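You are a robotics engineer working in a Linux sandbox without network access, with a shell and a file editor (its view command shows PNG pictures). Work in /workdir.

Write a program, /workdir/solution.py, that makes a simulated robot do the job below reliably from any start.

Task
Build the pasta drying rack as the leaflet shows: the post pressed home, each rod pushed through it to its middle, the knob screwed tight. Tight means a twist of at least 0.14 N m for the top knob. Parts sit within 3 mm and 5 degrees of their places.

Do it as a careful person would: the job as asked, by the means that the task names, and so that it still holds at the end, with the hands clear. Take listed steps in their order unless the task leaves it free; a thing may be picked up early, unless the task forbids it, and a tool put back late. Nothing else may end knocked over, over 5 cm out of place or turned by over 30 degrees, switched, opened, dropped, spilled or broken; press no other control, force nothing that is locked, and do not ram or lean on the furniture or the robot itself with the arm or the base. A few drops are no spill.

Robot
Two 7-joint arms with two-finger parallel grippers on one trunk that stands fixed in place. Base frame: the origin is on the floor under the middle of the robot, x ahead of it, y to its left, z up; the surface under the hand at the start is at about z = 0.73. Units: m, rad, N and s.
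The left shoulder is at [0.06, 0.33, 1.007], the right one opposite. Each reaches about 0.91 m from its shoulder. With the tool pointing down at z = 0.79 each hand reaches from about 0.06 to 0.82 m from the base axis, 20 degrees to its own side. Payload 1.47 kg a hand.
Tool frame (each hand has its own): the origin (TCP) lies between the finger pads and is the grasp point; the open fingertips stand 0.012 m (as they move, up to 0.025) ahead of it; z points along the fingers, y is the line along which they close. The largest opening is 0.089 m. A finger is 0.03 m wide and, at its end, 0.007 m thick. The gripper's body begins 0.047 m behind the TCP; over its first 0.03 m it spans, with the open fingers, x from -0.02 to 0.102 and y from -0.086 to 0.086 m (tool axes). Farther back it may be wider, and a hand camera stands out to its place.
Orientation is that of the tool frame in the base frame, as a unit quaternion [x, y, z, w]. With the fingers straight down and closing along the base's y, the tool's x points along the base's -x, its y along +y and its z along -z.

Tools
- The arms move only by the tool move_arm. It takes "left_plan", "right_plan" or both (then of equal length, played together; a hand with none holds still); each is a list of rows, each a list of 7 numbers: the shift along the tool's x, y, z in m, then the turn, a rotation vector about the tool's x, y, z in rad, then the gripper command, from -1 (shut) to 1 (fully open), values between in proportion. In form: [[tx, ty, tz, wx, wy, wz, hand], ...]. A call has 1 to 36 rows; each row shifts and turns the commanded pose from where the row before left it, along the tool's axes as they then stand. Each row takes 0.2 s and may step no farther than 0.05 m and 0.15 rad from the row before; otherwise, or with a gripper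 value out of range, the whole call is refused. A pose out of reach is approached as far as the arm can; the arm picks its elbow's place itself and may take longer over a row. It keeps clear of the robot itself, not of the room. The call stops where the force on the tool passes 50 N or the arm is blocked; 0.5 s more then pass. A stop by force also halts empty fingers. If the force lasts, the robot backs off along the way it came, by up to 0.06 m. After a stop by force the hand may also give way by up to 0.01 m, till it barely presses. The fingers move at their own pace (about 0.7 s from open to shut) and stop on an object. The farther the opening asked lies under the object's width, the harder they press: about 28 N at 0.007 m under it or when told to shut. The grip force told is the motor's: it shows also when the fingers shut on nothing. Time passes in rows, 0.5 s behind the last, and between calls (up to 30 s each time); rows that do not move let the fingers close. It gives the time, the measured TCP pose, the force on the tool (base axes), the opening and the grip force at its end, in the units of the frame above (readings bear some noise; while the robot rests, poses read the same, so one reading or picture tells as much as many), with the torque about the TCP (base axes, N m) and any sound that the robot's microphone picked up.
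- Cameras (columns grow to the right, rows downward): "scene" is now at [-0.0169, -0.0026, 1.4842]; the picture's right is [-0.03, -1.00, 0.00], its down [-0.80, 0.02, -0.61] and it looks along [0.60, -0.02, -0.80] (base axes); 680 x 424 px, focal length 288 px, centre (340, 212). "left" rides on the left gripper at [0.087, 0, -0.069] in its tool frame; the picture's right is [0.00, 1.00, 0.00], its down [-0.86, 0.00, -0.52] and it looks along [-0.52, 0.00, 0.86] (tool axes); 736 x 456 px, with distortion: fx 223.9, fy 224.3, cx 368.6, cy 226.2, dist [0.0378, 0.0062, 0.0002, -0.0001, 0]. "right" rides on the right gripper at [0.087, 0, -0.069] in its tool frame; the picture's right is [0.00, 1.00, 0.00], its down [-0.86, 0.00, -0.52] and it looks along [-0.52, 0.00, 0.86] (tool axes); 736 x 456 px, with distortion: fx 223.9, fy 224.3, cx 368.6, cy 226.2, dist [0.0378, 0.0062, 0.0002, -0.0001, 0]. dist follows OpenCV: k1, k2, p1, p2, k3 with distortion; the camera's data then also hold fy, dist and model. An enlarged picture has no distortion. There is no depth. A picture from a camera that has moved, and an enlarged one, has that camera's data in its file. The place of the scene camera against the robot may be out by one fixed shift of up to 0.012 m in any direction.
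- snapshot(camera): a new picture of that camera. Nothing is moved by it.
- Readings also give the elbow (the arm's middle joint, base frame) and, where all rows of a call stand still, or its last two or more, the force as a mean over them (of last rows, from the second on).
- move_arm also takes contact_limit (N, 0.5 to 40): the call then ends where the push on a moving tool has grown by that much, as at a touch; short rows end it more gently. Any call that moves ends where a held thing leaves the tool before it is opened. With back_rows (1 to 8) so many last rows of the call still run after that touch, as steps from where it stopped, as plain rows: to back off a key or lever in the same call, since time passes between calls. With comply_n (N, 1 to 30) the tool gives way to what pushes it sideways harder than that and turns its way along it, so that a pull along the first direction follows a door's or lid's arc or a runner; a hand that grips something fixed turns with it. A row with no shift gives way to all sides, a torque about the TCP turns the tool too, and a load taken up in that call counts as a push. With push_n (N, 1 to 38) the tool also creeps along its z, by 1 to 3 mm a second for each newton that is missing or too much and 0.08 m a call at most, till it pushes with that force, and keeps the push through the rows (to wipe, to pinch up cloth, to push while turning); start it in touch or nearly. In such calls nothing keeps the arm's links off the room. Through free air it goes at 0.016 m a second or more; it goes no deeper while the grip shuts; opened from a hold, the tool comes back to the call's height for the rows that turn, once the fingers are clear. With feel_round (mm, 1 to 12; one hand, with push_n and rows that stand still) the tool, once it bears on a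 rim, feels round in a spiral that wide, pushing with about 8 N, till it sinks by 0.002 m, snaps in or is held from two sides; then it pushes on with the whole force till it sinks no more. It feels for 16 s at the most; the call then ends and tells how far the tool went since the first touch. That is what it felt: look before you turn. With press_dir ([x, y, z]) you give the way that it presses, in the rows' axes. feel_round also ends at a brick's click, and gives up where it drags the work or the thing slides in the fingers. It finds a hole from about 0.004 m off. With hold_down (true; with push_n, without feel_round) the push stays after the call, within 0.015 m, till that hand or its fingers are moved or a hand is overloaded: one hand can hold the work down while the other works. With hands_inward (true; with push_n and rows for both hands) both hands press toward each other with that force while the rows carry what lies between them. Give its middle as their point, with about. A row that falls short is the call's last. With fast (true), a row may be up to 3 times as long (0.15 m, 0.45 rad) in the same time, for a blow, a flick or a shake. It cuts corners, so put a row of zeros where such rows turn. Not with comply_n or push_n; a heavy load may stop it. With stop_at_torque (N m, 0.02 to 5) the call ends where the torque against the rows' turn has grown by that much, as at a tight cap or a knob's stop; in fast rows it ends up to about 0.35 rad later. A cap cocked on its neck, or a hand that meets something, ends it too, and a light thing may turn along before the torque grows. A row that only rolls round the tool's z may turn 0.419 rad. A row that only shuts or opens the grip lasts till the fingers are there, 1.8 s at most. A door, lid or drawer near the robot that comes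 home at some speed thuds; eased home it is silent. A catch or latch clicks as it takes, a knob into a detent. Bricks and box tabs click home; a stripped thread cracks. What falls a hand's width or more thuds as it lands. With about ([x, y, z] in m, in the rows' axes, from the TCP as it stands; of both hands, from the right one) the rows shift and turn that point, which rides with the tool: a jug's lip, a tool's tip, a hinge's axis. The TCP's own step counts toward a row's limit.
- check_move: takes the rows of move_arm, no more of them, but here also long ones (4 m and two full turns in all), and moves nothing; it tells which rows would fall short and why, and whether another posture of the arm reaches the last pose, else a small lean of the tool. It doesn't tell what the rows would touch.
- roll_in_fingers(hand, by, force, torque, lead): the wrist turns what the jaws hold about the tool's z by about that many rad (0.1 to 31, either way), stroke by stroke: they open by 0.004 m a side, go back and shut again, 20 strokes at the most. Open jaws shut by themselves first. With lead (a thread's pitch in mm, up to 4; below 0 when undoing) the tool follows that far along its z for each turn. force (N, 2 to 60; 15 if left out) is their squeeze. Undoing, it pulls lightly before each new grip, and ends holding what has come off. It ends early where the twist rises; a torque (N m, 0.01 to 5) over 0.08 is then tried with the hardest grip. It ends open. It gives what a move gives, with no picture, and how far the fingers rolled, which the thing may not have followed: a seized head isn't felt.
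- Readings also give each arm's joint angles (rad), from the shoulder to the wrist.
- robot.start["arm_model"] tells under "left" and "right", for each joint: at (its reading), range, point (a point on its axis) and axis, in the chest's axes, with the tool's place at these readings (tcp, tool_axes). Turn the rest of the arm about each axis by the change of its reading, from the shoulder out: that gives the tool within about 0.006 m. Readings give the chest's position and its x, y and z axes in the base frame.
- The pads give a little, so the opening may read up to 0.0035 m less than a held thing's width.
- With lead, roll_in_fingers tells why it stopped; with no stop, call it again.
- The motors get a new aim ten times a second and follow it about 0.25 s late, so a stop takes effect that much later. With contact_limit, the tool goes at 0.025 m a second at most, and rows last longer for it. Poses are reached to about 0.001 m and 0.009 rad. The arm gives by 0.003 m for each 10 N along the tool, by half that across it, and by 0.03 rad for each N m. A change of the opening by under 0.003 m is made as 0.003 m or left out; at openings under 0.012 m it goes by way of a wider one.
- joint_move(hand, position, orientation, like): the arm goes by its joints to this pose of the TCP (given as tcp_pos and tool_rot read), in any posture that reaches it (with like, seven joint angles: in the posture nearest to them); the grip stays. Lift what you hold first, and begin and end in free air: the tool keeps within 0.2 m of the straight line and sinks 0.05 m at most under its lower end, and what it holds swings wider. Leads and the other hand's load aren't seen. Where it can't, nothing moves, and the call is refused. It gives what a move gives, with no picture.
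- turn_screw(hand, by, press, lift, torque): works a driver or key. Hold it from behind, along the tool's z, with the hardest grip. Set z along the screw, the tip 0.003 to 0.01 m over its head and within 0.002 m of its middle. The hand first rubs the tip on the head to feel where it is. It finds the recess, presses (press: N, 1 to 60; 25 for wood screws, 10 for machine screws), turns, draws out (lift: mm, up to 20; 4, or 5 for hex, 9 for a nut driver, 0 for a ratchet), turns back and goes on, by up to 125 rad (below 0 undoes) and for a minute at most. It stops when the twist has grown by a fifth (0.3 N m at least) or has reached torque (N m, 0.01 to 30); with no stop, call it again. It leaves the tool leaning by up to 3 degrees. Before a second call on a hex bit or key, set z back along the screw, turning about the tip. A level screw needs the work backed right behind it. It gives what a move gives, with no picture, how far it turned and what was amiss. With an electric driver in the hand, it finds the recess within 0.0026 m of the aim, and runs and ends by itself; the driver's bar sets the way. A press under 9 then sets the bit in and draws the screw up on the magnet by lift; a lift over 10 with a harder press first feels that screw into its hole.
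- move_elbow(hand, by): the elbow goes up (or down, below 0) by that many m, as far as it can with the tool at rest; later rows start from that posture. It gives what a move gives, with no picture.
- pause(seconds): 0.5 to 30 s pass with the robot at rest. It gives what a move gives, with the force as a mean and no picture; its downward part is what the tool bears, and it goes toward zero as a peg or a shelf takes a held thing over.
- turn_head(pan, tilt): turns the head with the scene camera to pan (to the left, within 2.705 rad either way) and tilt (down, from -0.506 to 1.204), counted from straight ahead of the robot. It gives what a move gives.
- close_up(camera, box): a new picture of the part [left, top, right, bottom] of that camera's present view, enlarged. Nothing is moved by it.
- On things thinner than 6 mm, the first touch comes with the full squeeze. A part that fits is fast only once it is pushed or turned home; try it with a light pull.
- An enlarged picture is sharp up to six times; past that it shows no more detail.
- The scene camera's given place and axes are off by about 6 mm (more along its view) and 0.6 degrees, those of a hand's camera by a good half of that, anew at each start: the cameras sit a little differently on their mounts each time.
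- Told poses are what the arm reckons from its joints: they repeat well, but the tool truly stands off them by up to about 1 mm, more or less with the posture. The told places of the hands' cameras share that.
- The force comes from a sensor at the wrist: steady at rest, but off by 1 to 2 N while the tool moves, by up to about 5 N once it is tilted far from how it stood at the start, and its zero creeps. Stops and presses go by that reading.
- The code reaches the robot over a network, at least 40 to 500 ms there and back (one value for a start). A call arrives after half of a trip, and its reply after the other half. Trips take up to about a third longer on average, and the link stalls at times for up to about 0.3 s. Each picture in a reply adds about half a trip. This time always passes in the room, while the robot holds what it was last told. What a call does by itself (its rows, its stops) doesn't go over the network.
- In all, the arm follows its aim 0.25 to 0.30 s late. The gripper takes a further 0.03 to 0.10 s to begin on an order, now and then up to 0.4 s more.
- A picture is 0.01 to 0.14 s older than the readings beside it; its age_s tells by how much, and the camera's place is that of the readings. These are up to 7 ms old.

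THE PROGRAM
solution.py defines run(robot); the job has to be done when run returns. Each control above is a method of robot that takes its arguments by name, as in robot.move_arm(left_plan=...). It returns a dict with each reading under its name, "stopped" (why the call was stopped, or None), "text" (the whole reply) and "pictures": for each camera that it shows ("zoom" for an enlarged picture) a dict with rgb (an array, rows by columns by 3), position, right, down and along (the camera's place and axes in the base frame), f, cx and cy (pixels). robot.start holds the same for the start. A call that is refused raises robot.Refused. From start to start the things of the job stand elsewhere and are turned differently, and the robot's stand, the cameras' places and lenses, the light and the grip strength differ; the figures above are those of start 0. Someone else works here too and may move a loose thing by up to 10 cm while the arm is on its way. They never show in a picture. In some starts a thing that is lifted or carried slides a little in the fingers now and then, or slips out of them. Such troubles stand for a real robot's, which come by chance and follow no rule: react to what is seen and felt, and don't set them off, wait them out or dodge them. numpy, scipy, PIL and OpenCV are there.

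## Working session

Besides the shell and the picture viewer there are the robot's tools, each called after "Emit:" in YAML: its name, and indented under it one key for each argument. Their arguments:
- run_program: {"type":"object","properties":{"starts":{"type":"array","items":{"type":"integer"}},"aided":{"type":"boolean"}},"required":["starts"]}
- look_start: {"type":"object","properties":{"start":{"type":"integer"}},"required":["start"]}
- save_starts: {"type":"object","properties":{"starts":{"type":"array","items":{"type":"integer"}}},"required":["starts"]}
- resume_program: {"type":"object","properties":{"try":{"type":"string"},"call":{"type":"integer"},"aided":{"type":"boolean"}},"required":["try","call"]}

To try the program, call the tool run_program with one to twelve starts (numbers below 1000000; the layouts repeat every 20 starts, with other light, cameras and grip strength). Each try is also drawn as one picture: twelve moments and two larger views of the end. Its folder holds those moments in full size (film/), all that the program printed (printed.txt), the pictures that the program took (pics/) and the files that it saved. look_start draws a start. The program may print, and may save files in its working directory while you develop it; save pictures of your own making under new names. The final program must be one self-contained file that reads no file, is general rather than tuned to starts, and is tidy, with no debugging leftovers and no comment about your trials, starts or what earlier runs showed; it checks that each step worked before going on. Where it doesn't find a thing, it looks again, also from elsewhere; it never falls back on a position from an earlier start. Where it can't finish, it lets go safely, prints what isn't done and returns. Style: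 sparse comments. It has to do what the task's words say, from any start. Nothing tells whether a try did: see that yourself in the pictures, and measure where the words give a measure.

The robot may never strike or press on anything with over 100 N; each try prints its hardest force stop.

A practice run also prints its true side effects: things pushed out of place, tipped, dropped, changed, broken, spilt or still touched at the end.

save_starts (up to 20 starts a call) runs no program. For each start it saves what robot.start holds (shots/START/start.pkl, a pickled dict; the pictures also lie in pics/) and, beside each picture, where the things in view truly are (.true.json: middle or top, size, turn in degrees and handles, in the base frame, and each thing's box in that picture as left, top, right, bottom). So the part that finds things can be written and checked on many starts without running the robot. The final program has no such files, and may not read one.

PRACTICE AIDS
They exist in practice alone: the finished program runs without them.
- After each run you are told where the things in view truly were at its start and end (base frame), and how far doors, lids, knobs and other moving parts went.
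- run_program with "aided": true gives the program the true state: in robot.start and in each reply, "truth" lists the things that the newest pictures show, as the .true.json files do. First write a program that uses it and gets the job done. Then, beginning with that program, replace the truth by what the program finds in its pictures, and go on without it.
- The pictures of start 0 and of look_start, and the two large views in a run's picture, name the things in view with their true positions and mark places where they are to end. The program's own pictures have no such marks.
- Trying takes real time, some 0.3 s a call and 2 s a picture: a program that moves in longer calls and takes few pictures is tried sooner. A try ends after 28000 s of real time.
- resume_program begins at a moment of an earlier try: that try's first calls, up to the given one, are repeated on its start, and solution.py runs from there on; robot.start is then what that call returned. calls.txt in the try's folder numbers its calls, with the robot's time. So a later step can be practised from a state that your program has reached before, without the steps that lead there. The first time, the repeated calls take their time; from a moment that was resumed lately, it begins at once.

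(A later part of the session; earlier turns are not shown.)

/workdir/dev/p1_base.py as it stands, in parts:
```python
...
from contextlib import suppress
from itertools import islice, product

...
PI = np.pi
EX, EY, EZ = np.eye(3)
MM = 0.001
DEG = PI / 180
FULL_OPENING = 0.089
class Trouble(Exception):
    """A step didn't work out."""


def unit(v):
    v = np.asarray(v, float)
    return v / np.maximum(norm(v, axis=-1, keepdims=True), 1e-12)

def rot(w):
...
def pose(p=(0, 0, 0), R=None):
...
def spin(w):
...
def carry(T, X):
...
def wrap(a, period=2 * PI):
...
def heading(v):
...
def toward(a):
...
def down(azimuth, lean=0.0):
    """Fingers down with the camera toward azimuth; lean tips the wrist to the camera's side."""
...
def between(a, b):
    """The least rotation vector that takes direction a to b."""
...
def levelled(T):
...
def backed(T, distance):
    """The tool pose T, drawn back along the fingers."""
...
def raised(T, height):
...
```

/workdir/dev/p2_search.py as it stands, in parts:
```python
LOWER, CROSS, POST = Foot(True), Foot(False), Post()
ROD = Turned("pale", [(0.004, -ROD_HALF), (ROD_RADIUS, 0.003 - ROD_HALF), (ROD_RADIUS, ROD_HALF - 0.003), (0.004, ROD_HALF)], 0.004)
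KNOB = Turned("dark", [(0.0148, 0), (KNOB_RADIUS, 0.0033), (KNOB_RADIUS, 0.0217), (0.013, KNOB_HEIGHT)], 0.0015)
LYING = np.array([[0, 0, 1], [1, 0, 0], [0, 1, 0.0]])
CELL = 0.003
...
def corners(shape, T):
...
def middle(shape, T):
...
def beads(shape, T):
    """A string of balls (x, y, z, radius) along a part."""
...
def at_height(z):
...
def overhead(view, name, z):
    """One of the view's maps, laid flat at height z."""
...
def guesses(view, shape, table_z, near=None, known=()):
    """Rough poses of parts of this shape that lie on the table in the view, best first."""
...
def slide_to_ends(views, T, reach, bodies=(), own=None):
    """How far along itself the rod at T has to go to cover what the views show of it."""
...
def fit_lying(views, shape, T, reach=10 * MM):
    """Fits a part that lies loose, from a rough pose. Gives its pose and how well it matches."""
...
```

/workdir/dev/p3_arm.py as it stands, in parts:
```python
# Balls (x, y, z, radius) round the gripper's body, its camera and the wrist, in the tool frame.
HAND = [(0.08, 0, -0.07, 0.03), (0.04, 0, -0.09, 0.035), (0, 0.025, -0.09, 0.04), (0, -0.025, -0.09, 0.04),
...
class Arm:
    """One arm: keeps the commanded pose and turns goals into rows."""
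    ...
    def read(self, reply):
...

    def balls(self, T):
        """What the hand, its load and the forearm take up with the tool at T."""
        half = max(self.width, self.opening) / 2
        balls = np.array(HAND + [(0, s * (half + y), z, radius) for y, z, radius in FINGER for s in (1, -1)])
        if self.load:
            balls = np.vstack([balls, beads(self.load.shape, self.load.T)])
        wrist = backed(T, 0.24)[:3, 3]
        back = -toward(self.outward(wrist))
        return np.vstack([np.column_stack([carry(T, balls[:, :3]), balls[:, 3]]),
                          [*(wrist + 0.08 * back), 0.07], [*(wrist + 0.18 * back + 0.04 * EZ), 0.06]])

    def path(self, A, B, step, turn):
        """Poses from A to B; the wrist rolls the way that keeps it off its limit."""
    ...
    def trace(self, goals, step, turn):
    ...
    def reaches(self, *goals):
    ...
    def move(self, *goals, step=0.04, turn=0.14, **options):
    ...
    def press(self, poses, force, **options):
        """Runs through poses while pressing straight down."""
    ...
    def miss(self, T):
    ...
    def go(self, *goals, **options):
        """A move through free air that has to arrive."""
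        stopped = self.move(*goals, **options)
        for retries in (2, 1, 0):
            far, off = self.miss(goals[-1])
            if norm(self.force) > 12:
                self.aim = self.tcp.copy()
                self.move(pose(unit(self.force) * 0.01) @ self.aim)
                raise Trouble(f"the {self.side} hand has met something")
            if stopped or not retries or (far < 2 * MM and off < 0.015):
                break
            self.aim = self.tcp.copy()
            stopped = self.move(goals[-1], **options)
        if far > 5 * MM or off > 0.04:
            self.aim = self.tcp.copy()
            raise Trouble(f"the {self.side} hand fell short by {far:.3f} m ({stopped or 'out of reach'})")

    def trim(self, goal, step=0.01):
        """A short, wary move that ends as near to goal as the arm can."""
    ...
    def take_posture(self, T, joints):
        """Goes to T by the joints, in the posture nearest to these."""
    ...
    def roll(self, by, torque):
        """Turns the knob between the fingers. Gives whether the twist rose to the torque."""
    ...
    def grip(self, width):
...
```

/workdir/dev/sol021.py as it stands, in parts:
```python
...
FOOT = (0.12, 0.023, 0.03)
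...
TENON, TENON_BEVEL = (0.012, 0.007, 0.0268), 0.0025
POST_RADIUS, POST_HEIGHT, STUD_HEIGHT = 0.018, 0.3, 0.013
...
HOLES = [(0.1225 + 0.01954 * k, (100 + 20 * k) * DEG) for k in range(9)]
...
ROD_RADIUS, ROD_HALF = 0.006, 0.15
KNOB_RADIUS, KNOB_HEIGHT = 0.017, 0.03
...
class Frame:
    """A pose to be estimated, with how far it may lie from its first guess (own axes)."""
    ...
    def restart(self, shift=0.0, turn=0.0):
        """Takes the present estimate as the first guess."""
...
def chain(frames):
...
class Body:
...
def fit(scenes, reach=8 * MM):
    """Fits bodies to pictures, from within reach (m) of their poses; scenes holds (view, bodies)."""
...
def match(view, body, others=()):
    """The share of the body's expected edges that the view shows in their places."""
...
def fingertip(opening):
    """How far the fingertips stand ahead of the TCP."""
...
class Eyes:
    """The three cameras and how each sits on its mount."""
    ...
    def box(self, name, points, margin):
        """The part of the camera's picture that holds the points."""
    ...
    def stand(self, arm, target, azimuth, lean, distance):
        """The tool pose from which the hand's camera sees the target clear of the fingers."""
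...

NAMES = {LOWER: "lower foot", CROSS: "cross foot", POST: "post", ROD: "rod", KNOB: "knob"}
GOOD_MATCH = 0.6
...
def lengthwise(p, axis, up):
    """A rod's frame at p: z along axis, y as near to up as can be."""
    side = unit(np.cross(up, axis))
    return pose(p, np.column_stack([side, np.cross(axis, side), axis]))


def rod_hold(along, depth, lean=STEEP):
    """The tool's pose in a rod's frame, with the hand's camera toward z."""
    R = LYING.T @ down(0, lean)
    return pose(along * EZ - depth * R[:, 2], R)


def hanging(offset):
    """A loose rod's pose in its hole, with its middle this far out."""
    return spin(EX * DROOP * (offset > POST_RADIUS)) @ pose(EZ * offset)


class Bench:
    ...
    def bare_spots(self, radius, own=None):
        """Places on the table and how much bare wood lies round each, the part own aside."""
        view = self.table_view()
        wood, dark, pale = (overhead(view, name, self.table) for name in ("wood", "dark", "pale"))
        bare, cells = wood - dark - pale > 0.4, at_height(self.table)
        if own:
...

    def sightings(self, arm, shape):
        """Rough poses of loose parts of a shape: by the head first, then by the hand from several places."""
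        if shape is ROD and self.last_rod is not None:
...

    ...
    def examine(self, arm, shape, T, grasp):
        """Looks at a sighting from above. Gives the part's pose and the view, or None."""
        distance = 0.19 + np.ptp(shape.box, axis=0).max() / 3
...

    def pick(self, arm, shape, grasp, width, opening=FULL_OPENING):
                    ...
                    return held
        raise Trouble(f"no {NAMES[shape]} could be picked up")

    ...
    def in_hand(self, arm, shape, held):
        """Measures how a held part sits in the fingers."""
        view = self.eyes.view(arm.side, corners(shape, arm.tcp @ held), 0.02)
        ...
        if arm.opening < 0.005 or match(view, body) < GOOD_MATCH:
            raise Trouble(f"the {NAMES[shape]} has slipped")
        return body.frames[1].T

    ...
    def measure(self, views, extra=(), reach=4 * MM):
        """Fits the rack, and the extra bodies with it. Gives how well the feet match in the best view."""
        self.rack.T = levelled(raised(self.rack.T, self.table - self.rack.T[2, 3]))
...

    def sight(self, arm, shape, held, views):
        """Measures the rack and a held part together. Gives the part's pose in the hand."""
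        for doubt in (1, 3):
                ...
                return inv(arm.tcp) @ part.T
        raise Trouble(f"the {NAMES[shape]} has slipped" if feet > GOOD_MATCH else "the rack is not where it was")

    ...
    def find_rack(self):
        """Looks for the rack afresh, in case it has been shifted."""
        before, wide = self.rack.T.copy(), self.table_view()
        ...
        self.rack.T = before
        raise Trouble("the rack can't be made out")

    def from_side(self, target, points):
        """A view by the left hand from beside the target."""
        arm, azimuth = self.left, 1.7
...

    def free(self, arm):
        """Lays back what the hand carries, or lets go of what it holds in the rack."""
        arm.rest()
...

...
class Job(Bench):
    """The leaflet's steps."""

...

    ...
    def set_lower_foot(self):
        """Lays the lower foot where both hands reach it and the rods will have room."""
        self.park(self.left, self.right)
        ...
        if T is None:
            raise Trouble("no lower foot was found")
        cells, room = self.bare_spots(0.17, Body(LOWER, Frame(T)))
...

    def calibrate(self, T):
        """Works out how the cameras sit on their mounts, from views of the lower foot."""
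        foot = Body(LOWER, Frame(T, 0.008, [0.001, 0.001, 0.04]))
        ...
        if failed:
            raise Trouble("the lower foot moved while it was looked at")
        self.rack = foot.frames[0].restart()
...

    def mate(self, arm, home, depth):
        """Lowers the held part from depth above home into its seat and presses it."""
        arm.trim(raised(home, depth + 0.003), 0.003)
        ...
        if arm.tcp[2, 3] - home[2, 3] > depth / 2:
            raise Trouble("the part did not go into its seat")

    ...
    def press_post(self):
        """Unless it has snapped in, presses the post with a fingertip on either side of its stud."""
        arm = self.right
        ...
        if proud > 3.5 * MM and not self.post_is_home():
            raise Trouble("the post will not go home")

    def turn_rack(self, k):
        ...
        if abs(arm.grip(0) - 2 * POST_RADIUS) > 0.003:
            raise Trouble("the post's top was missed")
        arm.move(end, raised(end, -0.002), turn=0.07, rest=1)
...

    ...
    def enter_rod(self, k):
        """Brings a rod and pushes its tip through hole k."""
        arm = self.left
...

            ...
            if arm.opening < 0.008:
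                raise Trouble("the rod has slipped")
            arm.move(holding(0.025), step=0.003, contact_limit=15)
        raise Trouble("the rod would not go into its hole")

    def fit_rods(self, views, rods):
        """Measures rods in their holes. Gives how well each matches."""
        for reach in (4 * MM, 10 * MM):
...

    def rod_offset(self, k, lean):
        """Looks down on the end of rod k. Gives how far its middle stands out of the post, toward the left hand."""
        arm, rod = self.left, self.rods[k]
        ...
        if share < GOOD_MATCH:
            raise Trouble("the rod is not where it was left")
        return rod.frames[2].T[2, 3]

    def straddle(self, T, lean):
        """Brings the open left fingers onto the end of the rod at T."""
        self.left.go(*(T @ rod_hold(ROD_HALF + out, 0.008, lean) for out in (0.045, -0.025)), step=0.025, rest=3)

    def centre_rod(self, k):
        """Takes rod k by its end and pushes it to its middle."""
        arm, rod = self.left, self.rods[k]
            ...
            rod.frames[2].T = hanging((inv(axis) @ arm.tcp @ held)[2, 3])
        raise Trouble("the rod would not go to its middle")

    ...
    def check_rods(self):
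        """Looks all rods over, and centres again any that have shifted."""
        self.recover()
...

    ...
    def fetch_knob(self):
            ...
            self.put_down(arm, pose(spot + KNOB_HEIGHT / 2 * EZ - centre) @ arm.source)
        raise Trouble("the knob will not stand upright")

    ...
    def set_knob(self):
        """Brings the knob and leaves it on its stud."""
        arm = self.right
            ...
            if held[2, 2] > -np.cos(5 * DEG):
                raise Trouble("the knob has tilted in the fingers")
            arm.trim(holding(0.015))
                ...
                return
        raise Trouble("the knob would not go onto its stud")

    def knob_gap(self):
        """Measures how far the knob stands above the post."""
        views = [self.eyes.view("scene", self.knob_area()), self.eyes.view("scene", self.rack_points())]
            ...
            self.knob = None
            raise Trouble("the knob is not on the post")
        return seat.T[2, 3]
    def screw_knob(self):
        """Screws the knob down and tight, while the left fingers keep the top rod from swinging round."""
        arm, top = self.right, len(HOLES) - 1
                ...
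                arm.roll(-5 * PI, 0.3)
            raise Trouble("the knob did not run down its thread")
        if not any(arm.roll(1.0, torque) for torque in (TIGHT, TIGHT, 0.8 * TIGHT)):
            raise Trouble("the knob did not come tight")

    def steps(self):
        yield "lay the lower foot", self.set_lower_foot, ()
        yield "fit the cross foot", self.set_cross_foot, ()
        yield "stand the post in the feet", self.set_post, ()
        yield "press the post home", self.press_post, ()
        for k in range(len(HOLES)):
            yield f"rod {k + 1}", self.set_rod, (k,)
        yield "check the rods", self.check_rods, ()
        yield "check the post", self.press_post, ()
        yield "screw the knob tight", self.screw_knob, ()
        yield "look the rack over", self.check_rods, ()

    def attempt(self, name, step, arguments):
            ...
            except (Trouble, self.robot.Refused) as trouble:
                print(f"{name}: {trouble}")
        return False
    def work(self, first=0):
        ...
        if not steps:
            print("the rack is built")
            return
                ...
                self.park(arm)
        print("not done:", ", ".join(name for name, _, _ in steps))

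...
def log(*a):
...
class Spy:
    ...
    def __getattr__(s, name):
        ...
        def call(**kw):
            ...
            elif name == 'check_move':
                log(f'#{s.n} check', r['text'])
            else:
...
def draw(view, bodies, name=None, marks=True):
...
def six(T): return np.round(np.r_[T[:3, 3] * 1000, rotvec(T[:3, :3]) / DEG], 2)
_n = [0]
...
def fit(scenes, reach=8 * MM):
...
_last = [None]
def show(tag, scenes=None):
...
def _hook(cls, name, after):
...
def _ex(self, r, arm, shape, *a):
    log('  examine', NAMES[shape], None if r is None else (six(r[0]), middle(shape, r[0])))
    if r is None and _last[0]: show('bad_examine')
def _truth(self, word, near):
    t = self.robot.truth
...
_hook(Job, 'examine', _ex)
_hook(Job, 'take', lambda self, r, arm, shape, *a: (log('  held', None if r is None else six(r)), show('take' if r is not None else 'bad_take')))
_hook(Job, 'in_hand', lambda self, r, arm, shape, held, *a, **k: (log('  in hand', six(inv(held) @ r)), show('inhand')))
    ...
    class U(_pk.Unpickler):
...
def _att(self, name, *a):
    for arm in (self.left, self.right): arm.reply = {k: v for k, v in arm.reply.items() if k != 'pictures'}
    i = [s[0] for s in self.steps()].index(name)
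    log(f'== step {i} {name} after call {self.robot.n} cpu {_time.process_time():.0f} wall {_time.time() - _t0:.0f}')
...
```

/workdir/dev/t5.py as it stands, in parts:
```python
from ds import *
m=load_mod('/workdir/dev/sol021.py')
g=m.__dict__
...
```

```bash
cd /workdir && python3 - <<'E'
p='dev/p3_arm.py'; s=open(p).read()
s=s.replace("if stopped or not retries or (far < 2 * MM and off < 0.015):","if stopped or not retries or far > 0.05 or (far < 2 * MM and off < 0.015):")
s=s.replace('''    def balls(self, T):''','''    def overreach(self, T):
        """How much too far from the shoulder the wrist would be with the tool at T."""
        return norm(backed(T, WRIST)[:3, 3] - self.shoulder) - ARM_LENGTH

    def balls(self, T):''')
s=s.replace("wrist = backed(T, 0.24)[:3, 3]","wrist = backed(T, WRIST)[:3, 3]")
s=s.replace("# Balls (x, y, z, radius) round","ARM_LENGTH, WRIST = 0.71, 0.247  # shoulder to wrist, wrist to TCP\n# Balls (x, y, z, radius) round")
open(p,'w').write(s)
p='dev/p1_base.py'; s=open(p).read()
s=s.replace('''    """A step didn't work out."""
''','''    """A step didn't work out."""


class OutOfReach(Trouble):
    """No way was found to any of the poses asked for."""
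''')
s=s.replace("from itertools import islice, product","from itertools import product")
open(p,'w').write(s)
p='dev/p2_search.py'; s=open(p).read()
s=s.rstrip()+'''


def recognise(view, shape, T, reach):
    """Like fit_lying; a foot that looks more like the other foot counts for less."""
    fitted, share = fit_lying([view], shape, T, reach)
    twin = {LOWER: CROSS, CROSS: LOWER}.get(shape)
    return fitted, share * (0.6 if twin and fit_lying([view], twin, T, reach)[1] > share else 1)


'''
open(p,'w').write(s)
E
cat > dev/p5_bench.py <<'E'
NAMES = {LOWER: "lower foot", CROSS: "cross foot", POST: "post", ROD: "rod", KNOB: "knob"}
GOOD_MATCH = 0.6
ELBOW_OUT = [0.86, -0.78, -0.84, 2.18, -0.56, 1.55, 0.2]
TURNED_OVER = [0.86 - PI, 0.78, PI - 0.84, 2.18, -0.56, 1.55, 0.2]  # the same, with the shoulder the other way round
CROSSING, OVER_RACK = 0.115, 0.42  # heights above the table


class Mover:
    """Moving the arms round the growing rack."""

    def __init__(self, robot):
        self.robot = robot
        self.arms = self.left, self.right = Arm(robot, "left"), Arm(robot, "right")
        self.left.heard = self.right.heard
        self.table = 0.73
        self.rack = self.post = self.knob = None
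        self.built, self.rods = [], {}

    @property
    def parts(self):
        return [*self.built, *self.rods.values()]

    def from_rack(self, p):
        return (np.asarray(p) - self.rack.T[:3, 3]) * [1, 1, 0]

    def clearance(self, arm, poses):
        """How far the arm stays off the rack at each pose."""
        if not self.post:
            return np.ones(len(poses))
        rack = np.vstack([beads(body.shape, body.T) for body in (*self.parts, self.knob) if body])
        return np.array([np.min(cdist(balls[:, :3], rack[:, :3]) - balls[:, 3:] - rack[:, 3]) for balls in map(arm.balls, poses)])

    def suits(self, arm, *poses):
        return max(map(arm.overreach, poses)) < 0.01 and self.clearance(arm, poses).min() > 0.01

    def lifted(self, arm, T, height, radius=0.0):
        """T, at least this high over the table and this far from the post, and drawn in to the arm's reach."""
        away = self.from_rack(T[:3, 3]) if radius else EX
        moved = pose(unit(away) * max(radius - norm(away), 0) + EZ * max(self.table + height - T[2, 3], 0)) @ T
        excess = max(arm.overreach(moved) - max(arm.overreach(T), -0.01), 0)
        return pose(-1.3 * excess * toward(arm.outward(moved[:3, 3]))) @ moved

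    def route(self, arm, start, goal, height, radius=0.0):
        low = min(height, 0.08)
        out, back = ([self.lifted(arm, T, *place) for place in ((low, 0), (low, radius), (height, radius))] for T in (start, goal))
        across = [self.lifted(arm, T, height, radius) for T in arm.path(out[-1], back[-1], 0.2, 0.7)]
        return [*out, *across, *back[::-1], goal]

    def routes(self, arm, goal, height):
        """Ways to goal that keep off the rack: straight or round it, then over it."""
        for top in (height, OVER_RACK) if self.post else (height,):
            for radius in (0, 0.25, 0.32):
                way = self.route(arm, arm.aim, goal, top, radius)
                poses = np.array([arm.aim, *arm.trace(way, 0.015, 0.1)])
                gone = np.r_[0, np.cumsum(norm(np.diff(poses[:, :3, 3], axis=0), axis=1))]
                room = self.clearance(arm, poses)
                near_ends = np.minimum(room[0] + 0.2 * gone, room[-1] + 0.2 * (gone[-1] - gone))
                if np.all(room >= np.minimum(near_ends - 0.005, 0.02)):
                    yield way
                    break

    def travel(self, arm, *choices, height=CROSSING, **options):
        """Goes to the first choice in reach, in another posture if need be, and gives its number.
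        A choice is a pose, or a list of it and the poses that have to be in reach from it."""
        for posture in (None, ELBOW_OUT, TURNED_OVER) if choices else ():
            if posture:
                self.park(arm, posture=posture)
            for number, choice in enumerate(choices):
                goal, *onward = np.reshape(choice, (-1, 4, 4))
                for way in self.routes(arm, goal, height):
                    if arm.reaches(*way, *onward):
                        arm.go(*way, **options)
                        return number
        raise OutOfReach(f"the {arm.side} hand found no way")

    def carrying_height(self, goal):
        return max(goal[2, 3] - self.table, CROSSING)

    def bring(self, arm, choices):
        return self.travel(arm, *choices, height=self.carrying_height(choices[0][0]), step=0.025, turn=0.1, rest=1)

    def parking(self, arm):
        return pose(arm.shoulder * [1, 1, 0] + [0.33, 0.12 * np.sign(arm.shoulder[1]), self.table + 0.32], down(0))

    def park(self, *arms, posture=ELBOW_OUT):
        for arm in arms:
            home = self.parking(arm)
            if arm.miss(home)[0] > 0.01:
                ways = list(self.routes(arm, home, 0.3)) or [self.route(arm, arm.aim, home, OVER_RACK)]
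                arm.move(*next((way for way in ways if arm.reaches(*way)), ways[0]))
                arm.aim = arm.tcp.copy()
            if arm.miss(home)[0] > 0.2:
                raise Trouble(f"the {arm.side} hand could not draw back")
            if arm.miss(home)[0] > 0.01 or norm(arm.joints - posture) > 0.3:
                arm.take_posture(home, posture)

    def let_go(self, arm, opening=FULL_OPENING):
        arm.grip(opening)
        arm.load = None
        arm.move(backed(arm.aim, 0.06))

    def lower(self, arm, floor):
        """Goes down till something is touched. Gives how far above floor that was."""
        arm.move(raised(arm.aim, floor - 0.012 - arm.aim[2, 3]), step=0.004, contact_limit=4)
        return arm.tcp[2, 3] - floor

    def put_down(self, arm, *goals):
        """Sets the held part on the table with the tool at one of the goals, warily, as it may have slipped."""
        floor, is_rod = goals[0][2, 3], arm.load.shape is ROD
        with suppress(Trouble):
            self.travel(arm, *(raised(goal, 0.04) for goal in goals), contact_limit=10,
                        height=max(self.carrying_height(arm.aim), 0.32 * is_rod))
        if self.lower(arm, floor) > 0.07 and is_rod:
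            self.tip_over(arm, floor)
        self.let_go(arm, arm.opening + 0.008)

    def tip_over(self, arm, floor):
        """Lays down a rod that hangs from the fingers, by drawing the hand aside while its end rests on the table."""
        along = toward(heading(arm.aim[:3, 0]))
        arm.move(raised(arm.aim, 0.04), pose(0.04 * EZ - 0.12 * along) @ arm.aim)
        for _ in range(4):
            if self.lower(arm, floor) < 0.05:
                break
            arm.press(arm.trace([pose(0.07 * along) @ arm.aim], 0.0025, 0.1), 3)

    def free(self, arm):
        """Lays back what the hand carries, or lets go of what it holds in the rack."""
        arm.rest()
        if arm.load and arm.opening > 0.005:
            arm.move(raised(arm.aim, 0.05), step=0.01, contact_limit=10)
            self.put_down(arm, arm.source)
        elif arm.miss(self.parking(arm))[0] > 0.01:
            self.let_go(arm, min(arm.opening + 0.02, FULL_OPENING))
        arm.load = None

    def recover(self):
        for arm in self.arms:
            self.free(arm)
            self.park(arm)


class Bench(Mover):
    """Finding, taking and measuring parts."""

    def __init__(self, robot):
        super().__init__(robot)
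        self.eyes = Eyes(robot, {arm.side: arm for arm in self.arms}, self.rods)
        self.last_rod = None

    def table_view(self):
        area = [(x, y, self.table) for x in (0.25, 0.85) for y in (-0.7, 0.7)]
        return self.eyes.view("scene", np.array(area))

    def bare_spots(self, radius, own=None):
        """Places on the table and how much bare wood lies round each, the part own aside."""
        view = self.table_view()
        wood, dark, pale = (overhead(view, name, self.table) for name in ("wood", "dark", "pale"))
        bare, cells = wood - dark - pale > 0.4, at_height(self.table)
        if own:
            local = np.abs(carry(inv(own.T), cells) - own.shape.box.mean(0))[..., :2]
            bare |= np.all(local < np.ptp(own.shape.box, axis=0)[:2] / 2 + 0.04, axis=2) & (wood > 0.3)
        room = cv2.distanceTransform(cv2.medianBlur(bare.astype(np.uint8), 5), cv2.DIST_L2, 5) * CELL
        return cells.reshape(-1, 3), np.minimum(room.ravel(), radius)

    def spot(self, camera, shape):
        """Rough poses of the loose parts of a shape that a camera shows within reach, the likeliest first.
        Of the rods, any that lie across the others come first, then those near the rack."""
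        view = self.table_view() if camera == "scene" else self.eyes.view(camera)
        found = [T for T in guesses(view, shape, self.table, known=self.parts)
                 if min(norm((middle(shape, T) - arm.shoulder)[:2]) for arm in self.arms) < 0.78]
        if shape is ROD:
            in_line_with_rest = lambda T: np.median([norm(np.cross(T[:3, 2], U[:3, 2])) for U in found]) < 0.06
            found = sorted(found, key=lambda T: (in_line_with_rest(T), norm(self.from_rack(T[:3, 3]))))
        rated = [recognise(self.eyes.view(camera, corners(shape, T), 0.04), shape, T, 15 * MM) for T in found[:4]]
        if shape is not ROD:
            rated.sort(key=lambda item: -item[1])
        return [T for T, share in rated if share > 0.3]

    def sightings(self, arm, shape):
        """Rough poses of loose parts of a shape: by the head first, then by the hand from several places."""
        if shape is ROD and self.last_rod is not None:
            yield self.last_rod
        self.park(arm)
        yield from self.spot("scene", shape)
        side = np.sign(arm.shoulder[1])
        for x, y in ((0.4, 0.38), (0.52, 0.5), (0.28, 0.25)):
            with suppress(OutOfReach):
                self.travel(arm, pose((x, y * side, self.table + 0.34), down(0, -0.45)), height=0.34, rest=1)
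            yield from self.spot(arm.side, shape)

    def viewpoints(self, arm, shape, T, azimuth):
        centre, distance = middle(shape, T), 0.19 + np.ptp(shape.box, axis=0).max() / 3
        best = 0.1 if shape is KNOB else -0.3
        angles = sorted(product(np.arange(-3, 5) * PI / 4, (-0.3, 0.1, 0.5, -0.7)), key=lambda a: abs(a[0]) + 3 * abs(a[1] - best))
        poses = (self.eyes.stand(arm, centre, azimuth + turn, lean, distance) for turn, lean in angles)
        return [view for view in poses if self.suits(arm, view)][:8]

    def examine(self, arm, shape, T, grasps):
        """Looks at a sighting from above. Gives the part's pose and the view, or None."""
        long = np.argmax(np.ptp(shape.box, axis=0))
        for _ in range(3):
            centre, axis = middle(shape, T), T[:3, long] * (shape is not KNOB)
            self.travel(arm, *self.viewpoints(arm, shape, T, heading(grasps(T)[0][:3, 0])), rest=1)
            near = guesses(self.eyes.view(arm.side, corners(shape, T), 0.12), shape, self.table, centre, self.parts)
            for T in sorted(near, key=lambda T: norm(middle(shape, T) - centre) + 0.2 * norm(np.cross(axis, T[:3, long])))[:3]:
                view = self.eyes.view(arm.side, corners(shape, T), 0.025)
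                T, share = recognise(view, shape, T, 10 * MM)
                if share > GOOD_MATCH:
                    break
            else:
                return None
            if norm(middle(shape, T) - centre) < 0.045:
                return T, view
        return None

    def close_in(self, arm, T, grasps, onward):
        """Goes to just before the first grasp from which the part at T can be taken on. Gives that grasp."""
        grasps = [G for G in grasps if self.suits(arm, G, backed(G, 0.07))][:8]
        choices = [[backed(G, 0.07), G] + (then and self.route(arm, G, then[0], self.carrying_height(then[0])) + then[1:])
                   for G in grasps for then in onward(inv(G) @ T)]
        return choices[self.travel(arm, *choices, height=0.07, rest=1)][1]

    def take(self, arm, shape, goal, width):
        """Goes down to goal and grips. Gives whether the part is between the fingers."""
        opening = arm.width
        stopped = arm.move(backed(goal, 0.05), backed(goal, 0.006 * (shape is ROD)), step=0.02, contact_limit=6)
        if shape is ROD and arm.miss(goal)[0] < 0.009:
            arm.grip(width + 0.0035)  # the fingers are thicker above their tips and must pass the next rod
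            stopped = arm.move(goal, step=0.003, contact_limit=6)
        if (stopped and arm.miss(goal)[0] > 3 * MM) or abs(arm.grip(0) - width + 0.0015) > 0.004:
            self.let_go(arm, opening)
            return False
        return True

    def pick(self, arm, shape, grasps, width, opening, onward=lambda held: [[]]):
        """Finds a loose part and takes it by one of grasps(its pose) that lets the tool go on to
        one of onward(its pose in the hand). Gives that pose."""
        missed = []
        untried = lambda G: all(norm(G[:3, 3] - M[:3, 3]) > 0.015 or abs(G[:3, 1] @ M[:3, 1]) < 0.92 for M in missed)
        for T in self.sightings(arm, shape):
            arm.width = opening
            with suppress(OutOfReach):
                for _ in range(5):
                    seen = self.examine(arm, shape, T, grasps)
                    if not seen:
                        break
                    T, first_view = seen
                    grasp = self.close_in(arm, T, filter(untried, grasps(T)), onward)
                    body, view = Body(shape, Frame(T, 0.003, 0.02)), self.eyes.view(arm.side, corners(shape, T))
                    fit([(first_view, [body]), (view, [body])], 3 * MM)
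                    if match(view, body) < GOOD_MATCH:
                        continue
                    goal = body.T @ inv(T) @ grasp
                    if self.take(arm, shape, goal, width):
                        arm.source, arm.load = goal, Body(shape, Frame(inv(arm.tcp) @ body.T))
                        return arm.load.T
                    missed.append(goal)
        raise Trouble(f"no {NAMES[shape]} could be picked up")

    def in_hand(self, arm, shape, held):
        """Measures how a held part sits in the fingers."""
        view = self.eyes.view(arm.side, corners(shape, arm.tcp @ held), 0.02)
        body = Body(shape, view.frames[0], Frame(held, [0.006, 0.002, 0.006], 0.05))
        fit([(view, [body])], 8 * MM)
        if arm.opening < 0.005 or match(view, body) < GOOD_MATCH:
            raise Trouble(f"the {NAMES[shape]} has slipped")
        return body.frames[1].T

    def measure(self, views, extra=(), reach=4 * MM):
        """Fits the rack, and the extra bodies with it. Gives how well the feet match in the best view."""
        self.rack.T = levelled(raised(self.rack.T, self.table - self.rack.T[2, 3]))
        self.rack.restart([0.003, 0.003, 0.001], [0.002, 0.002, 0.03])
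        self.eyes.mount["scene"].restart(0.001, 0.001)
        fit([(view, self.built + list(extra)) for view in views], reach)
        self.eyes.mount["scene"].restart()
        self.rack.restart()
        return max(match(view, foot, [*self.built, *extra]) for view in views for foot in self.built[:2])

    def sight(self, arm, shape, held, views):
        """Measures the rack and a held part together. Gives the part's pose in the hand."""
        for doubt in (1, 3):
            part = Body(shape, Frame(arm.tcp, 0.003 * doubt, 0.03 * doubt), Frame(held))
            feet = self.measure(views, [part], 4 * MM * doubt)
            slide = slide_to_ends(views, part.T, 0.03, self.built) if shape is ROD else 0
            if abs(slide) > 4 * MM:
                part.frames[1].T = held @ pose(EZ * slide)
                feet = self.measure(views, [part])
            if min(feet, max(match(view, part, self.built) for view in views)) > GOOD_MATCH:
                return inv(arm.tcp) @ part.T
        raise Trouble(f"the {NAMES[shape]} has slipped" if feet > GOOD_MATCH else "the rack is not where it was")

    def rack_points(self):
        top = 0.36 if self.post else 0.04
        return carry(self.rack.T, [(x, y, z) for x in (-0.12, 0.12) for y in (-0.12, 0.12) for z in (0, top)])

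    def rack_guesses(self, before):
        yield before
        for T in guesses(self.table_view(), LOWER, self.table, before[:3, 3]):
            turn = wrap(heading(T[:3, 0]) - heading(before[:3, 0]), PI / min(len(self.built), 2))
            yield pose([*T[:2, 3], self.table], rot(EZ * turn) @ before[:3, :3])

    def find_rack(self):
        """Looks for the rack afresh, in case it has been shifted."""
        before = self.rack.T.copy()
        for start in self.rack_guesses(before):
            self.rack.T = start
            view = self.eyes.view("scene", self.rack_points(), 0.03)
            self.rack.restart([0.01, 0.01, 0], [0, 0, 0.08])
            fit([(view, self.built)], 12 * MM)
            if self.measure([view]) > GOOD_MATCH:
                return
        self.rack.T = before
        raise Trouble("the rack can't be made out")

    def from_side(self, target, points):
        """A view by the left hand from beside the target."""
        arm, goals = self.left, []
        arm.width = 0.01
        for azimuth in (1.7, 2.1, 1.3):
            R = down(azimuth - PI / 2) @ rot(-EX * 0.45)
            goals.append(pose(target + 0.19 * toward(azimuth) + 0.14 * EZ - R @ self.eyes.mount[arm.side].T[:3, 3], R))
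        if min(arm.miss(goal)[0] for goal in goals) > 0.01:
            self.travel(arm, *goals, height=goals[0][2, 3] - self.table, rest=2)
        return self.eyes.view(arm.side, points)


E
cat > dev/p6_job.py <<'E'
ENTRY = 95 * DEG  # the side from which the rods go in
FIRST_STROKE = 2 * POST_RADIUS + 0.008
DROOP = 1.4 * DEG  # of a half-inserted rod, from the play in its hole
STEEP, FLAT = 0.2, 0.7  # how far the hand leans out from the rack at a rod
LEANS = (-0.9, 0.45)  # how far the hand can lean at the table
KNOB_HOLD = down(ENTRY - PI + 0.9)
TIGHT = 0.22  # N m, with a margin over what the task asks


def lengthwise(p, axis, up):
    """A rod's frame at p: z along axis, y as near to up as can be."""
    side = unit(np.cross(up, axis))
    return pose(p, np.column_stack([side, np.cross(axis, side), axis]))


def rod_hold(along, depth, lean):
    """The tool's pose in a rod's frame, with the hand's camera toward z."""
    R = LYING.T @ down(0, lean)
    return pose(along * EZ - depth * R[:, 2], R)


def poised(hole, held, gap):
    """The tool pose with the held rod's tip this far before the post."""
    rod = lengthwise(held[:3, 3], held[:3, 2] * np.sign(held[0, 2]), -EZ)
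    return hole @ pose(EZ * (POST_RADIUS + gap + ROD_HALF)) @ inv(rod)


def hanging(offset):
    """A loose rod's pose in its hole, with its middle this far out."""
    return spin(EX * DROOP * (offset > POST_RADIUS)) @ pose(EZ * offset)


class Job(Bench):
    """The leaflet's steps."""

    def foot_grasps(self, arm, T, wish=None):
        """Top grasps beside the notch, with the camera over the notch."""
        yaw = heading(T[:3, 0])

        def cost(azimuth):
            turns = [wrap(azimuth - arm.outward(T[:3, 3]))]
            if wish is not None:
                turns.append(turns[0] + wrap(wish - azimuth, PI))
            return max(np.abs(turns))

        flips = sorted((0, PI), key=lambda flip: cost(yaw + flip))
        return [T @ spin(EZ * flip) @ pose((-0.045, 0, 0.027), down(0, lean)) for lean in (0, -0.25) for flip in flips]

    def set_lower_foot(self):
        """Lays the lower foot where both hands reach it and the rods will have room."""
        self.park(*self.arms)
        T = next(self.sightings(self.right, LOWER), None)
        if T is None:
            raise Trouble("no lower foot was found")
        cells, room = self.bare_spots(0.17, Body(LOWER, Frame(T)))
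        left, right = (norm((cells - arm.shoulder)[:, :2], axis=1) for arm in self.arms)
        strain = 0.7 * np.maximum(np.maximum(left, right) - 0.58, 0) + 3 * np.maximum(right - 0.6, 0)
        spot = cells[np.argmax(room - strain - 0.15 * norm(cells - T[:3, 3], axis=1))]
        yaw = ENTRY - HOLES[0][1]
        arm = self.left if T[1, 3] > 0 else self.right

        def places(tool, held):
            now = heading((tool @ held)[:3, 0])
            turn = wrap(yaw - now, PI)
            return [pose(spot, rot(EZ * (now + by))) for by in (turn, turn - np.copysign(PI, turn))]

        held = self.pick(arm, LOWER, lambda T: self.foot_grasps(arm, T, yaw), 2 * FOOT[1], FULL_OPENING)
        goals = places(arm.tcp, held)
        goal = goals[self.bring(arm, [[raised(goal, 0.05) @ inv(held), goal @ inv(held)] for goal in goals])]
        held = self.in_hand(arm, LOWER, held)
        arm.move(raised(goal, 0.012) @ inv(held), step=0.02)
        arm.move(raised(goal, -0.008) @ inv(held), step=0.003, contact_limit=4)
        T = levelled(arm.tcp @ held)
        self.let_go(arm)
        self.calibrate(T)

    def calibrate(self, T):
        """Works out how the cameras sit on their mounts, from views of the lower foot."""
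        foot, centre = Body(LOWER, Frame(T, 0.008, [0.001, 0.001, 0.04])), T[:3, 3]
        views = []
        for arm, other in (self.arms, self.arms[::-1]):
            self.park(other)
            for turn, lean, distance in ((1.6, 0.15, 0.19), (1.6, -0.55, 0.25), (0, -0.2, 0.2), (-1.6, -0.55, 0.25), (-1.6, 0.15, 0.19)):
                with suppress(OutOfReach):
                    azimuths = arm.outward(centre) + turn * np.array([1, 0.7])
                    self.travel(arm, *(self.eyes.stand(arm, centre, a, lean, distance) for a in azimuths), height=0.08, rest=1)
                    views.append(self.eyes.view(arm.side, corners(LOWER, T), 0.02))
        self.park(self.right)
        views.append(self.eyes.view("scene", corners(LOWER, T), 0.03))
        for name, mount in self.eyes.mount.items():
            mount.restart(*((0.01, 0.012) if name == "scene" else (0.005, 0.008)))
        fit([(view, [foot]) for view in views], 15 * MM)
        failed = min(match(view, foot) for view in views) < GOOD_MATCH
        for mount in self.eyes.mount.values():
            mount.T = mount.prior if failed else mount.T
            mount.restart()
        if failed:
            raise Trouble("the lower foot moved while it was looked at")
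        self.rack = foot.frames[0].restart()
        self.table = self.rack.T[2, 3]
        self.built = [foot]

    def fetch(self, shape, grasps, width, opening, seats, height):
        """The right hand brings a part this high over one of its seats, which seats(held) gives best first."""
        arm = self.right
        onward = lambda held: [[raised(self.rack.T @ seat, z) @ inv(held) for z in (height, 0)] for seat in seats(held)]
        held = self.pick(arm, shape, grasps, width, opening, onward)
        seat = seats(held)[self.bring(arm, onward(held))]
        return seat, self.in_hand(arm, shape, held)

    def mate(self, arm, home, depth):
        """Lowers the held part from depth above home into its seat and presses it."""
        arm.trim(raised(home, depth + 0.003), 0.003)
        arm.move(raised(home, -0.002), step=0.002, contact_limit=5)
        if arm.tcp[2, 3] - home[2, 3] > depth - 0.003:
            arm.press([arm.aim] * 3, 15, feel_round=3)
        arm.press([arm.aim] * 10, 25)
        if arm.tcp[2, 3] - home[2, 3] > depth / 2:
            raise Trouble("the part did not go into its seat")

    def set_cross_foot(self):
        arm = self.right
        outward = toward(arm.outward(self.rack.T[:3, 3]))
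        seats = lambda held: sorted((spin(EZ * PI / 2), spin(EZ * -PI / 2)), key=lambda S: -(self.rack.T @ S @ inv(held))[:3, 0] @ outward)
        seat, held = self.fetch(CROSS, lambda T: self.foot_grasps(arm, T), 2 * FOOT[1], FULL_OPENING, seats, 0.05)
        for height in (0.036, 0.019):
            arm.trim(raised(self.rack.T @ seat, height) @ inv(held))
            held = self.sight(arm, CROSS, held, [self.eyes.view(name, self.rack_points()) for name in (arm.side, "scene")])
        self.mate(arm, self.rack.T @ seat @ inv(held), 0.015)
        self.let_go(arm)
        self.built.append(Body(CROSS, self.rack, Frame(seat, [0.0004, 0.0004, 0], [0, 0, 0.015])))

    def post_grasps(self, T):
        """Grasps round the post's middle, with the camera toward its top."""
        side = unit(np.cross(T[:3, 2], EZ))
        R = np.column_stack([T[:3, 2], side, np.cross(T[:3, 2], side)])
        return [backed(pose(carry(T, along * EZ), R @ rot(EX * roll)), 0.014 if roll else 0.005)
                for along in (0.15, 0.19) for roll in (0, 0.3, -0.3)]

    def set_post(self):
        arm, top = self.right, FOOT[2] * EZ
        facing_left = toward(arm.outward(self.rack.T[:3, 3]) + 0.3)
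        seats = lambda held: sorted((pose(top), pose(top, rot(EZ * PI))), key=lambda S: -(self.rack.T @ S @ inv(held))[:3, 2] @ facing_left)
        seat, held = self.fetch(POST, self.post_grasps, 2 * POST_RADIUS, 0.062, seats, 0.07)
        mouth = carry(self.rack.T, top)
        area = mouth + np.array(list(product((-0.04, 0.04), (-0.04, 0.04), (-0.03, 0.1))))
        for height in (0.039, 0.031):
            arm.trim(raised(self.rack.T @ seat, height) @ inv(held))
            views = [self.from_side(mouth, area), self.eyes.view("scene", np.vstack([area, mouth + 0.34 * EZ]))]
            held = self.sight(arm, POST, held, views)
        arm.heard.clear()
        self.mate(arm, self.rack.T @ seat @ inv(held), TENON[2])
        self.let_go(arm)
        self.post = Body(POST, self.rack, Frame(seat))
        self.built.append(self.post)
        arm.move(backed(arm.aim, 0.14))

    def post_top(self):
        return carry(self.post.T, POST_HEIGHT * EZ)

    def post_is_home(self):
        sounds = [line for line in self.right.heard if "snap" in line or "pop" in line]
        return bool(sounds) and "snap" in sounds[-1]

    def press_post(self):
        """Unless it has snapped in, presses the post with a fingertip on either side of its stud."""
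        arm = self.right
        self.park(*self.arms)
        self.find_rack()
        for _ in range(2):
            if self.post_is_home():
                return
            arm.width = 0.018
            goal = pose(self.post_top() + fingertip(arm.width) * EZ, down(ENTRY - PI))
            self.travel(arm, raised(goal, 0.025), height=0.38, rest=1)
            arm.move(raised(goal, -0.005), step=0.004, contact_limit=4)
            arm.press([arm.aim] * 14, 38)
            proud = arm.tcp[2, 3] - goal[2, 3]
            arm.width = 0.024
            arm.go(raised(goal, 0.04))
        if proud > 3.5 * MM and not self.post_is_home():
            raise Trouble("the post will not go home")

    def turn_rack(self, k):
        """The right hand takes the post by its top, astride the top rod, turns hole k to the entry side and holds it there."""
        arm, top = self.right, self.post_top() - 0.012 * EZ
        turn = wrap(ENTRY - heading(self.post.T[:3, :3] @ toward(HOLES[k][1])), PI)
        azimuth = ENTRY + wrap(HOLES[max([k, *self.rods])][1] - HOLES[k][1], PI)
        grasps = [(pose(top, down(a - turn)), pose(top, down(a))) for a in (azimuth - PI, azimuth)]
        start, end = grasps[0]
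        far, off = arm.miss(start)
        if far < 0.01 and abs(turn) < 0.12 and not arm.width:
            return
        if far < 0.01 and off < 0.55:
            arm.grip(0.048)
        else:
            self.free(arm)
            arm.width = 0.065
            start, end = grasps[self.travel(arm, *([raised(a, 0.07), a, b] for a, b in grasps), height=0.38)]
            arm.go(start, step=0.02, contact_limit=6)
        arm.trim(start)
        if abs(arm.grip(0) - 2 * POST_RADIUS) > 0.003:
            raise Trouble("the post's top was missed")
        arm.move(end, raised(end, -0.002), turn=0.07, rest=1)
        self.rack.T = pose(top, rot(EZ * turn)) @ pose(-top) @ self.rack.T
        self.find_rack()

    def rod_grasps(self, T):
        """Grasps at the rod's middle, then toward its ends; the fingers go deeper where it lies in the comb."""
        outward = T[:3, 2] * np.sign(T[:3, 2] @ toward(self.left.outward(T[:3, 3]) + 0.5))
        in_comb = abs(T[2, 3] - self.table - 0.024) < 0.005 and abs(T[2, 2]) < 0.03
        below = 0.0107 if in_comb else 0.0048
        grasps = []
        for holds in ((0, STEEP), (-0.025, STEEP), (0.045, STEEP)), ((0.09, STEEP), (0.045, LEANS[1]), (0.1, LEANS[1])):
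            for back, (along, lean) in product((outward, -outward), holds):
                depth = fingertip(0.019) - (below - 0.015 * np.sin(lean)) / np.cos(lean)
                grasps.append(lengthwise(T[:3, 3], back, EZ) @ rod_hold(along, depth, lean))
        return grasps

    def feed(self, goal, axis, zero):
        """Slides the held rod along axis till the tool is abreast of goal, giving way to side loads."""
        arm, ease, stops = self.left, np.zeros(3), 0
        for _ in range(12):
            rest = (goal[:3, 3] - arm.tcp[:3, 3]) @ axis
            if abs(rest) < 0.6 * MM or stops > 4 or arm.opening < 0.008:
                return
            way, start = axis * np.sign(rest), pose(ease) @ arm.aim
            end = pose(way * np.clip(abs(rest) - ease @ way, 1.2 * MM, 0.05)) @ start
            stopped = bool(arm.move(start, end, step=0.0025, contact_limit=3, rest=3))
            stops += stopped
            side = np.cross(way, np.cross(arm.force - zero, way))
            ease = unit(side) * (0.5 + 0.3 * min(norm(side), 4)) * MM * (norm(side) > 0.8) - way * 0.002 * stopped

    def enter_rod(self, k):
        """Brings a rod and pushes its tip through hole k."""
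        arm, (height, angle) = self.left, HOLES[k]
        entry = lengthwise(carry(self.post.T, height * EZ), toward(ENTRY), EZ)
        onward = lambda held: [[raised(poised(entry, held, 0.06), 0.03), poised(entry, held, -FIRST_STROKE)]]
        held = self.pick(arm, ROD, self.rod_grasps, 2 * ROD_RADIUS, 0.019, onward)
        lay, self.last_rod = arm.tcp @ held, None
        arm.go(raised(arm.aim, 0.02), step=0.01)
        self.bring(arm, onward(held))
        self.turn_rack(k)
        facing_entry = np.sign(self.post.T[:3, :3] @ toward(angle) @ toward(ENTRY))
        hole = self.post.frames[1].T @ lengthwise(height * EZ, toward(angle) * facing_entry, EZ)
        for _ in range(3):
            for gap in (0.025, 0.008):
                arm.go(poised(self.rack.T @ hole, held, gap), step=0.01, rest=2, contact_limit=5)
                mouth = carry(self.rack.T @ hole, POST_RADIUS * EZ)
                views = [self.eyes.view(arm.side), self.eyes.view(arm.side, np.array([mouth, arm.tcp[:3, 3]]), 0.03),
                         self.eyes.view("scene", np.vstack([self.rack_points(), corners(ROD, arm.tcp @ held)]))]
                held = self.sight(arm, ROD, held, views)
            axis = self.rack.T @ hole
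            arm.trim(poised(axis, held, 0.004))
            self.feed(poised(axis, held, -FIRST_STROKE), axis[:3, 2], arm.force)
            offset = (inv(axis) @ arm.tcp @ held)[2, 3]
            if offset < ROD_HALF + (-0.012 if arm.opening > 0.008 else 0.012):
                arm.load, self.last_rod = None, lay
                self.rods[k] = Body(ROD, self.rack, Frame(hole), Frame(hanging(offset)))
                return
            if arm.opening < 0.008:
                raise Trouble("the rod has slipped")
            arm.move(poised(axis, held, 0.025), step=0.003, contact_limit=15)
        raise Trouble("the rod would not go into its hole")

    def fit_rods(self, views, rods):
        """Measures rods in their holes. Gives how well each matches."""
        for reach in (4 * MM, 10 * MM):
            for rod in rods:
                seat, slide = rod.frames[2], slide_to_ends(views, rod.T, 0.06, self.built, rod)
                seat.T = seat.T @ pose(EZ * slide * (abs(slide) > 2.5 * MM))
                seat.restart([0.0003, 0.0003, 0.005], [0.015, 0.015, 0])
            self.measure(views, rods, reach)
            for rod in rods:
                rod.frames[2].restart()
            shares = [max(match(view, rod, self.built) for view in views) for rod in rods]
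            if min(shares) > GOOD_MATCH:
                break
        return shares

    def rod_offset(self, k, lean):
        """Looks down on the end of rod k. Gives how far its middle stands out of the post, toward the left hand."""
        arm, rod, flip = self.left, self.rods[k], spin(EY * PI)
        if rod.T[:3, 2] @ toward(ENTRY) < 0:
            rod.frames[1].T, rod.frames[2].T = rod.frames[1].T @ flip, flip @ rod.frames[2].T @ flip
        end, clear = carry(rod.T, ROD_HALF * EZ), rod.T @ rod_hold(ROD_HALF + 0.045, 0.008, lean)
        above = pose(end + 0.08 * EZ, rot(EZ * 0.35)) @ pose(-end) @ clear
        if arm.miss(clear)[0] < 0.25 and norm(carry(inv(rod.T), arm.aim[:3, 3])[:2]) < 0.035:
            arm.grip(0.028)
            arm.go(clear, above, step=0.025, rest=1)
        else:
            arm.width = 0.028
            self.travel(arm, [above, clear, rod.T @ rod_hold(ROD_HALF - 0.025, 0.008, lean)], height=0.3, rest=1)
        area = np.vstack([self.rack_points(), corners(ROD, rod.T)])
        share, = self.fit_rods([self.eyes.view(arm.side), self.eyes.view("scene", area, 0.03)], [rod])
        if share < 0.3:
            del self.rods[k]
        if share < GOOD_MATCH:
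            raise Trouble("the rod is not where it was left")
        return rod.frames[2].T[2, 3]

    def straddle(self, T, lean):
        """Brings the open left fingers onto the end of the rod at T."""
        self.left.go(T @ rod_hold(ROD_HALF + 0.045, 0.008, lean), step=0.025)
        self.left.go(T @ rod_hold(ROD_HALF - 0.025, 0.008, lean), step=0.02, rest=3, contact_limit=6)

    def centre_rod(self, k):
        """Takes rod k by its end and pushes it to its middle."""
        arm, rod = self.left, self.rods[k]
        lean = STEEP if k == max(self.rods) else FLAT
        for _ in range(6):
            offset = self.rod_offset(k, lean)
            if abs(offset) < 1.4 * MM:
                return
            axis = chain(rod.frames[:2])
            self.straddle(axis @ hanging(offset), lean)
            zero, held = arm.force, inv(arm.tcp) @ axis @ hanging(offset)
            held[1, 3] -= carry(held, (ROD_HALF - 0.025) * EZ)[1]
            if abs(arm.grip(0) - 2 * ROD_RADIUS) > 0.003:
                continue
            if offset > 2 * POST_RADIUS:
                arm.go(raised(axis @ pose(EZ * offset) @ inv(held), 0.001), step=0.002, rest=3)
            self.feed(axis @ inv(held), axis[:3, 2], zero)
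            rod.frames[2].T = hanging((inv(axis) @ arm.tcp @ held)[2, 3])
        raise Trouble("the rod would not go to its middle")

    def set_rod(self, k):
        """A rod that has to be searched for is fetched before the right hand takes the post, as that arm hides the table."""
        if k in self.rods or self.last_rod is not None:
            self.turn_rack(k)
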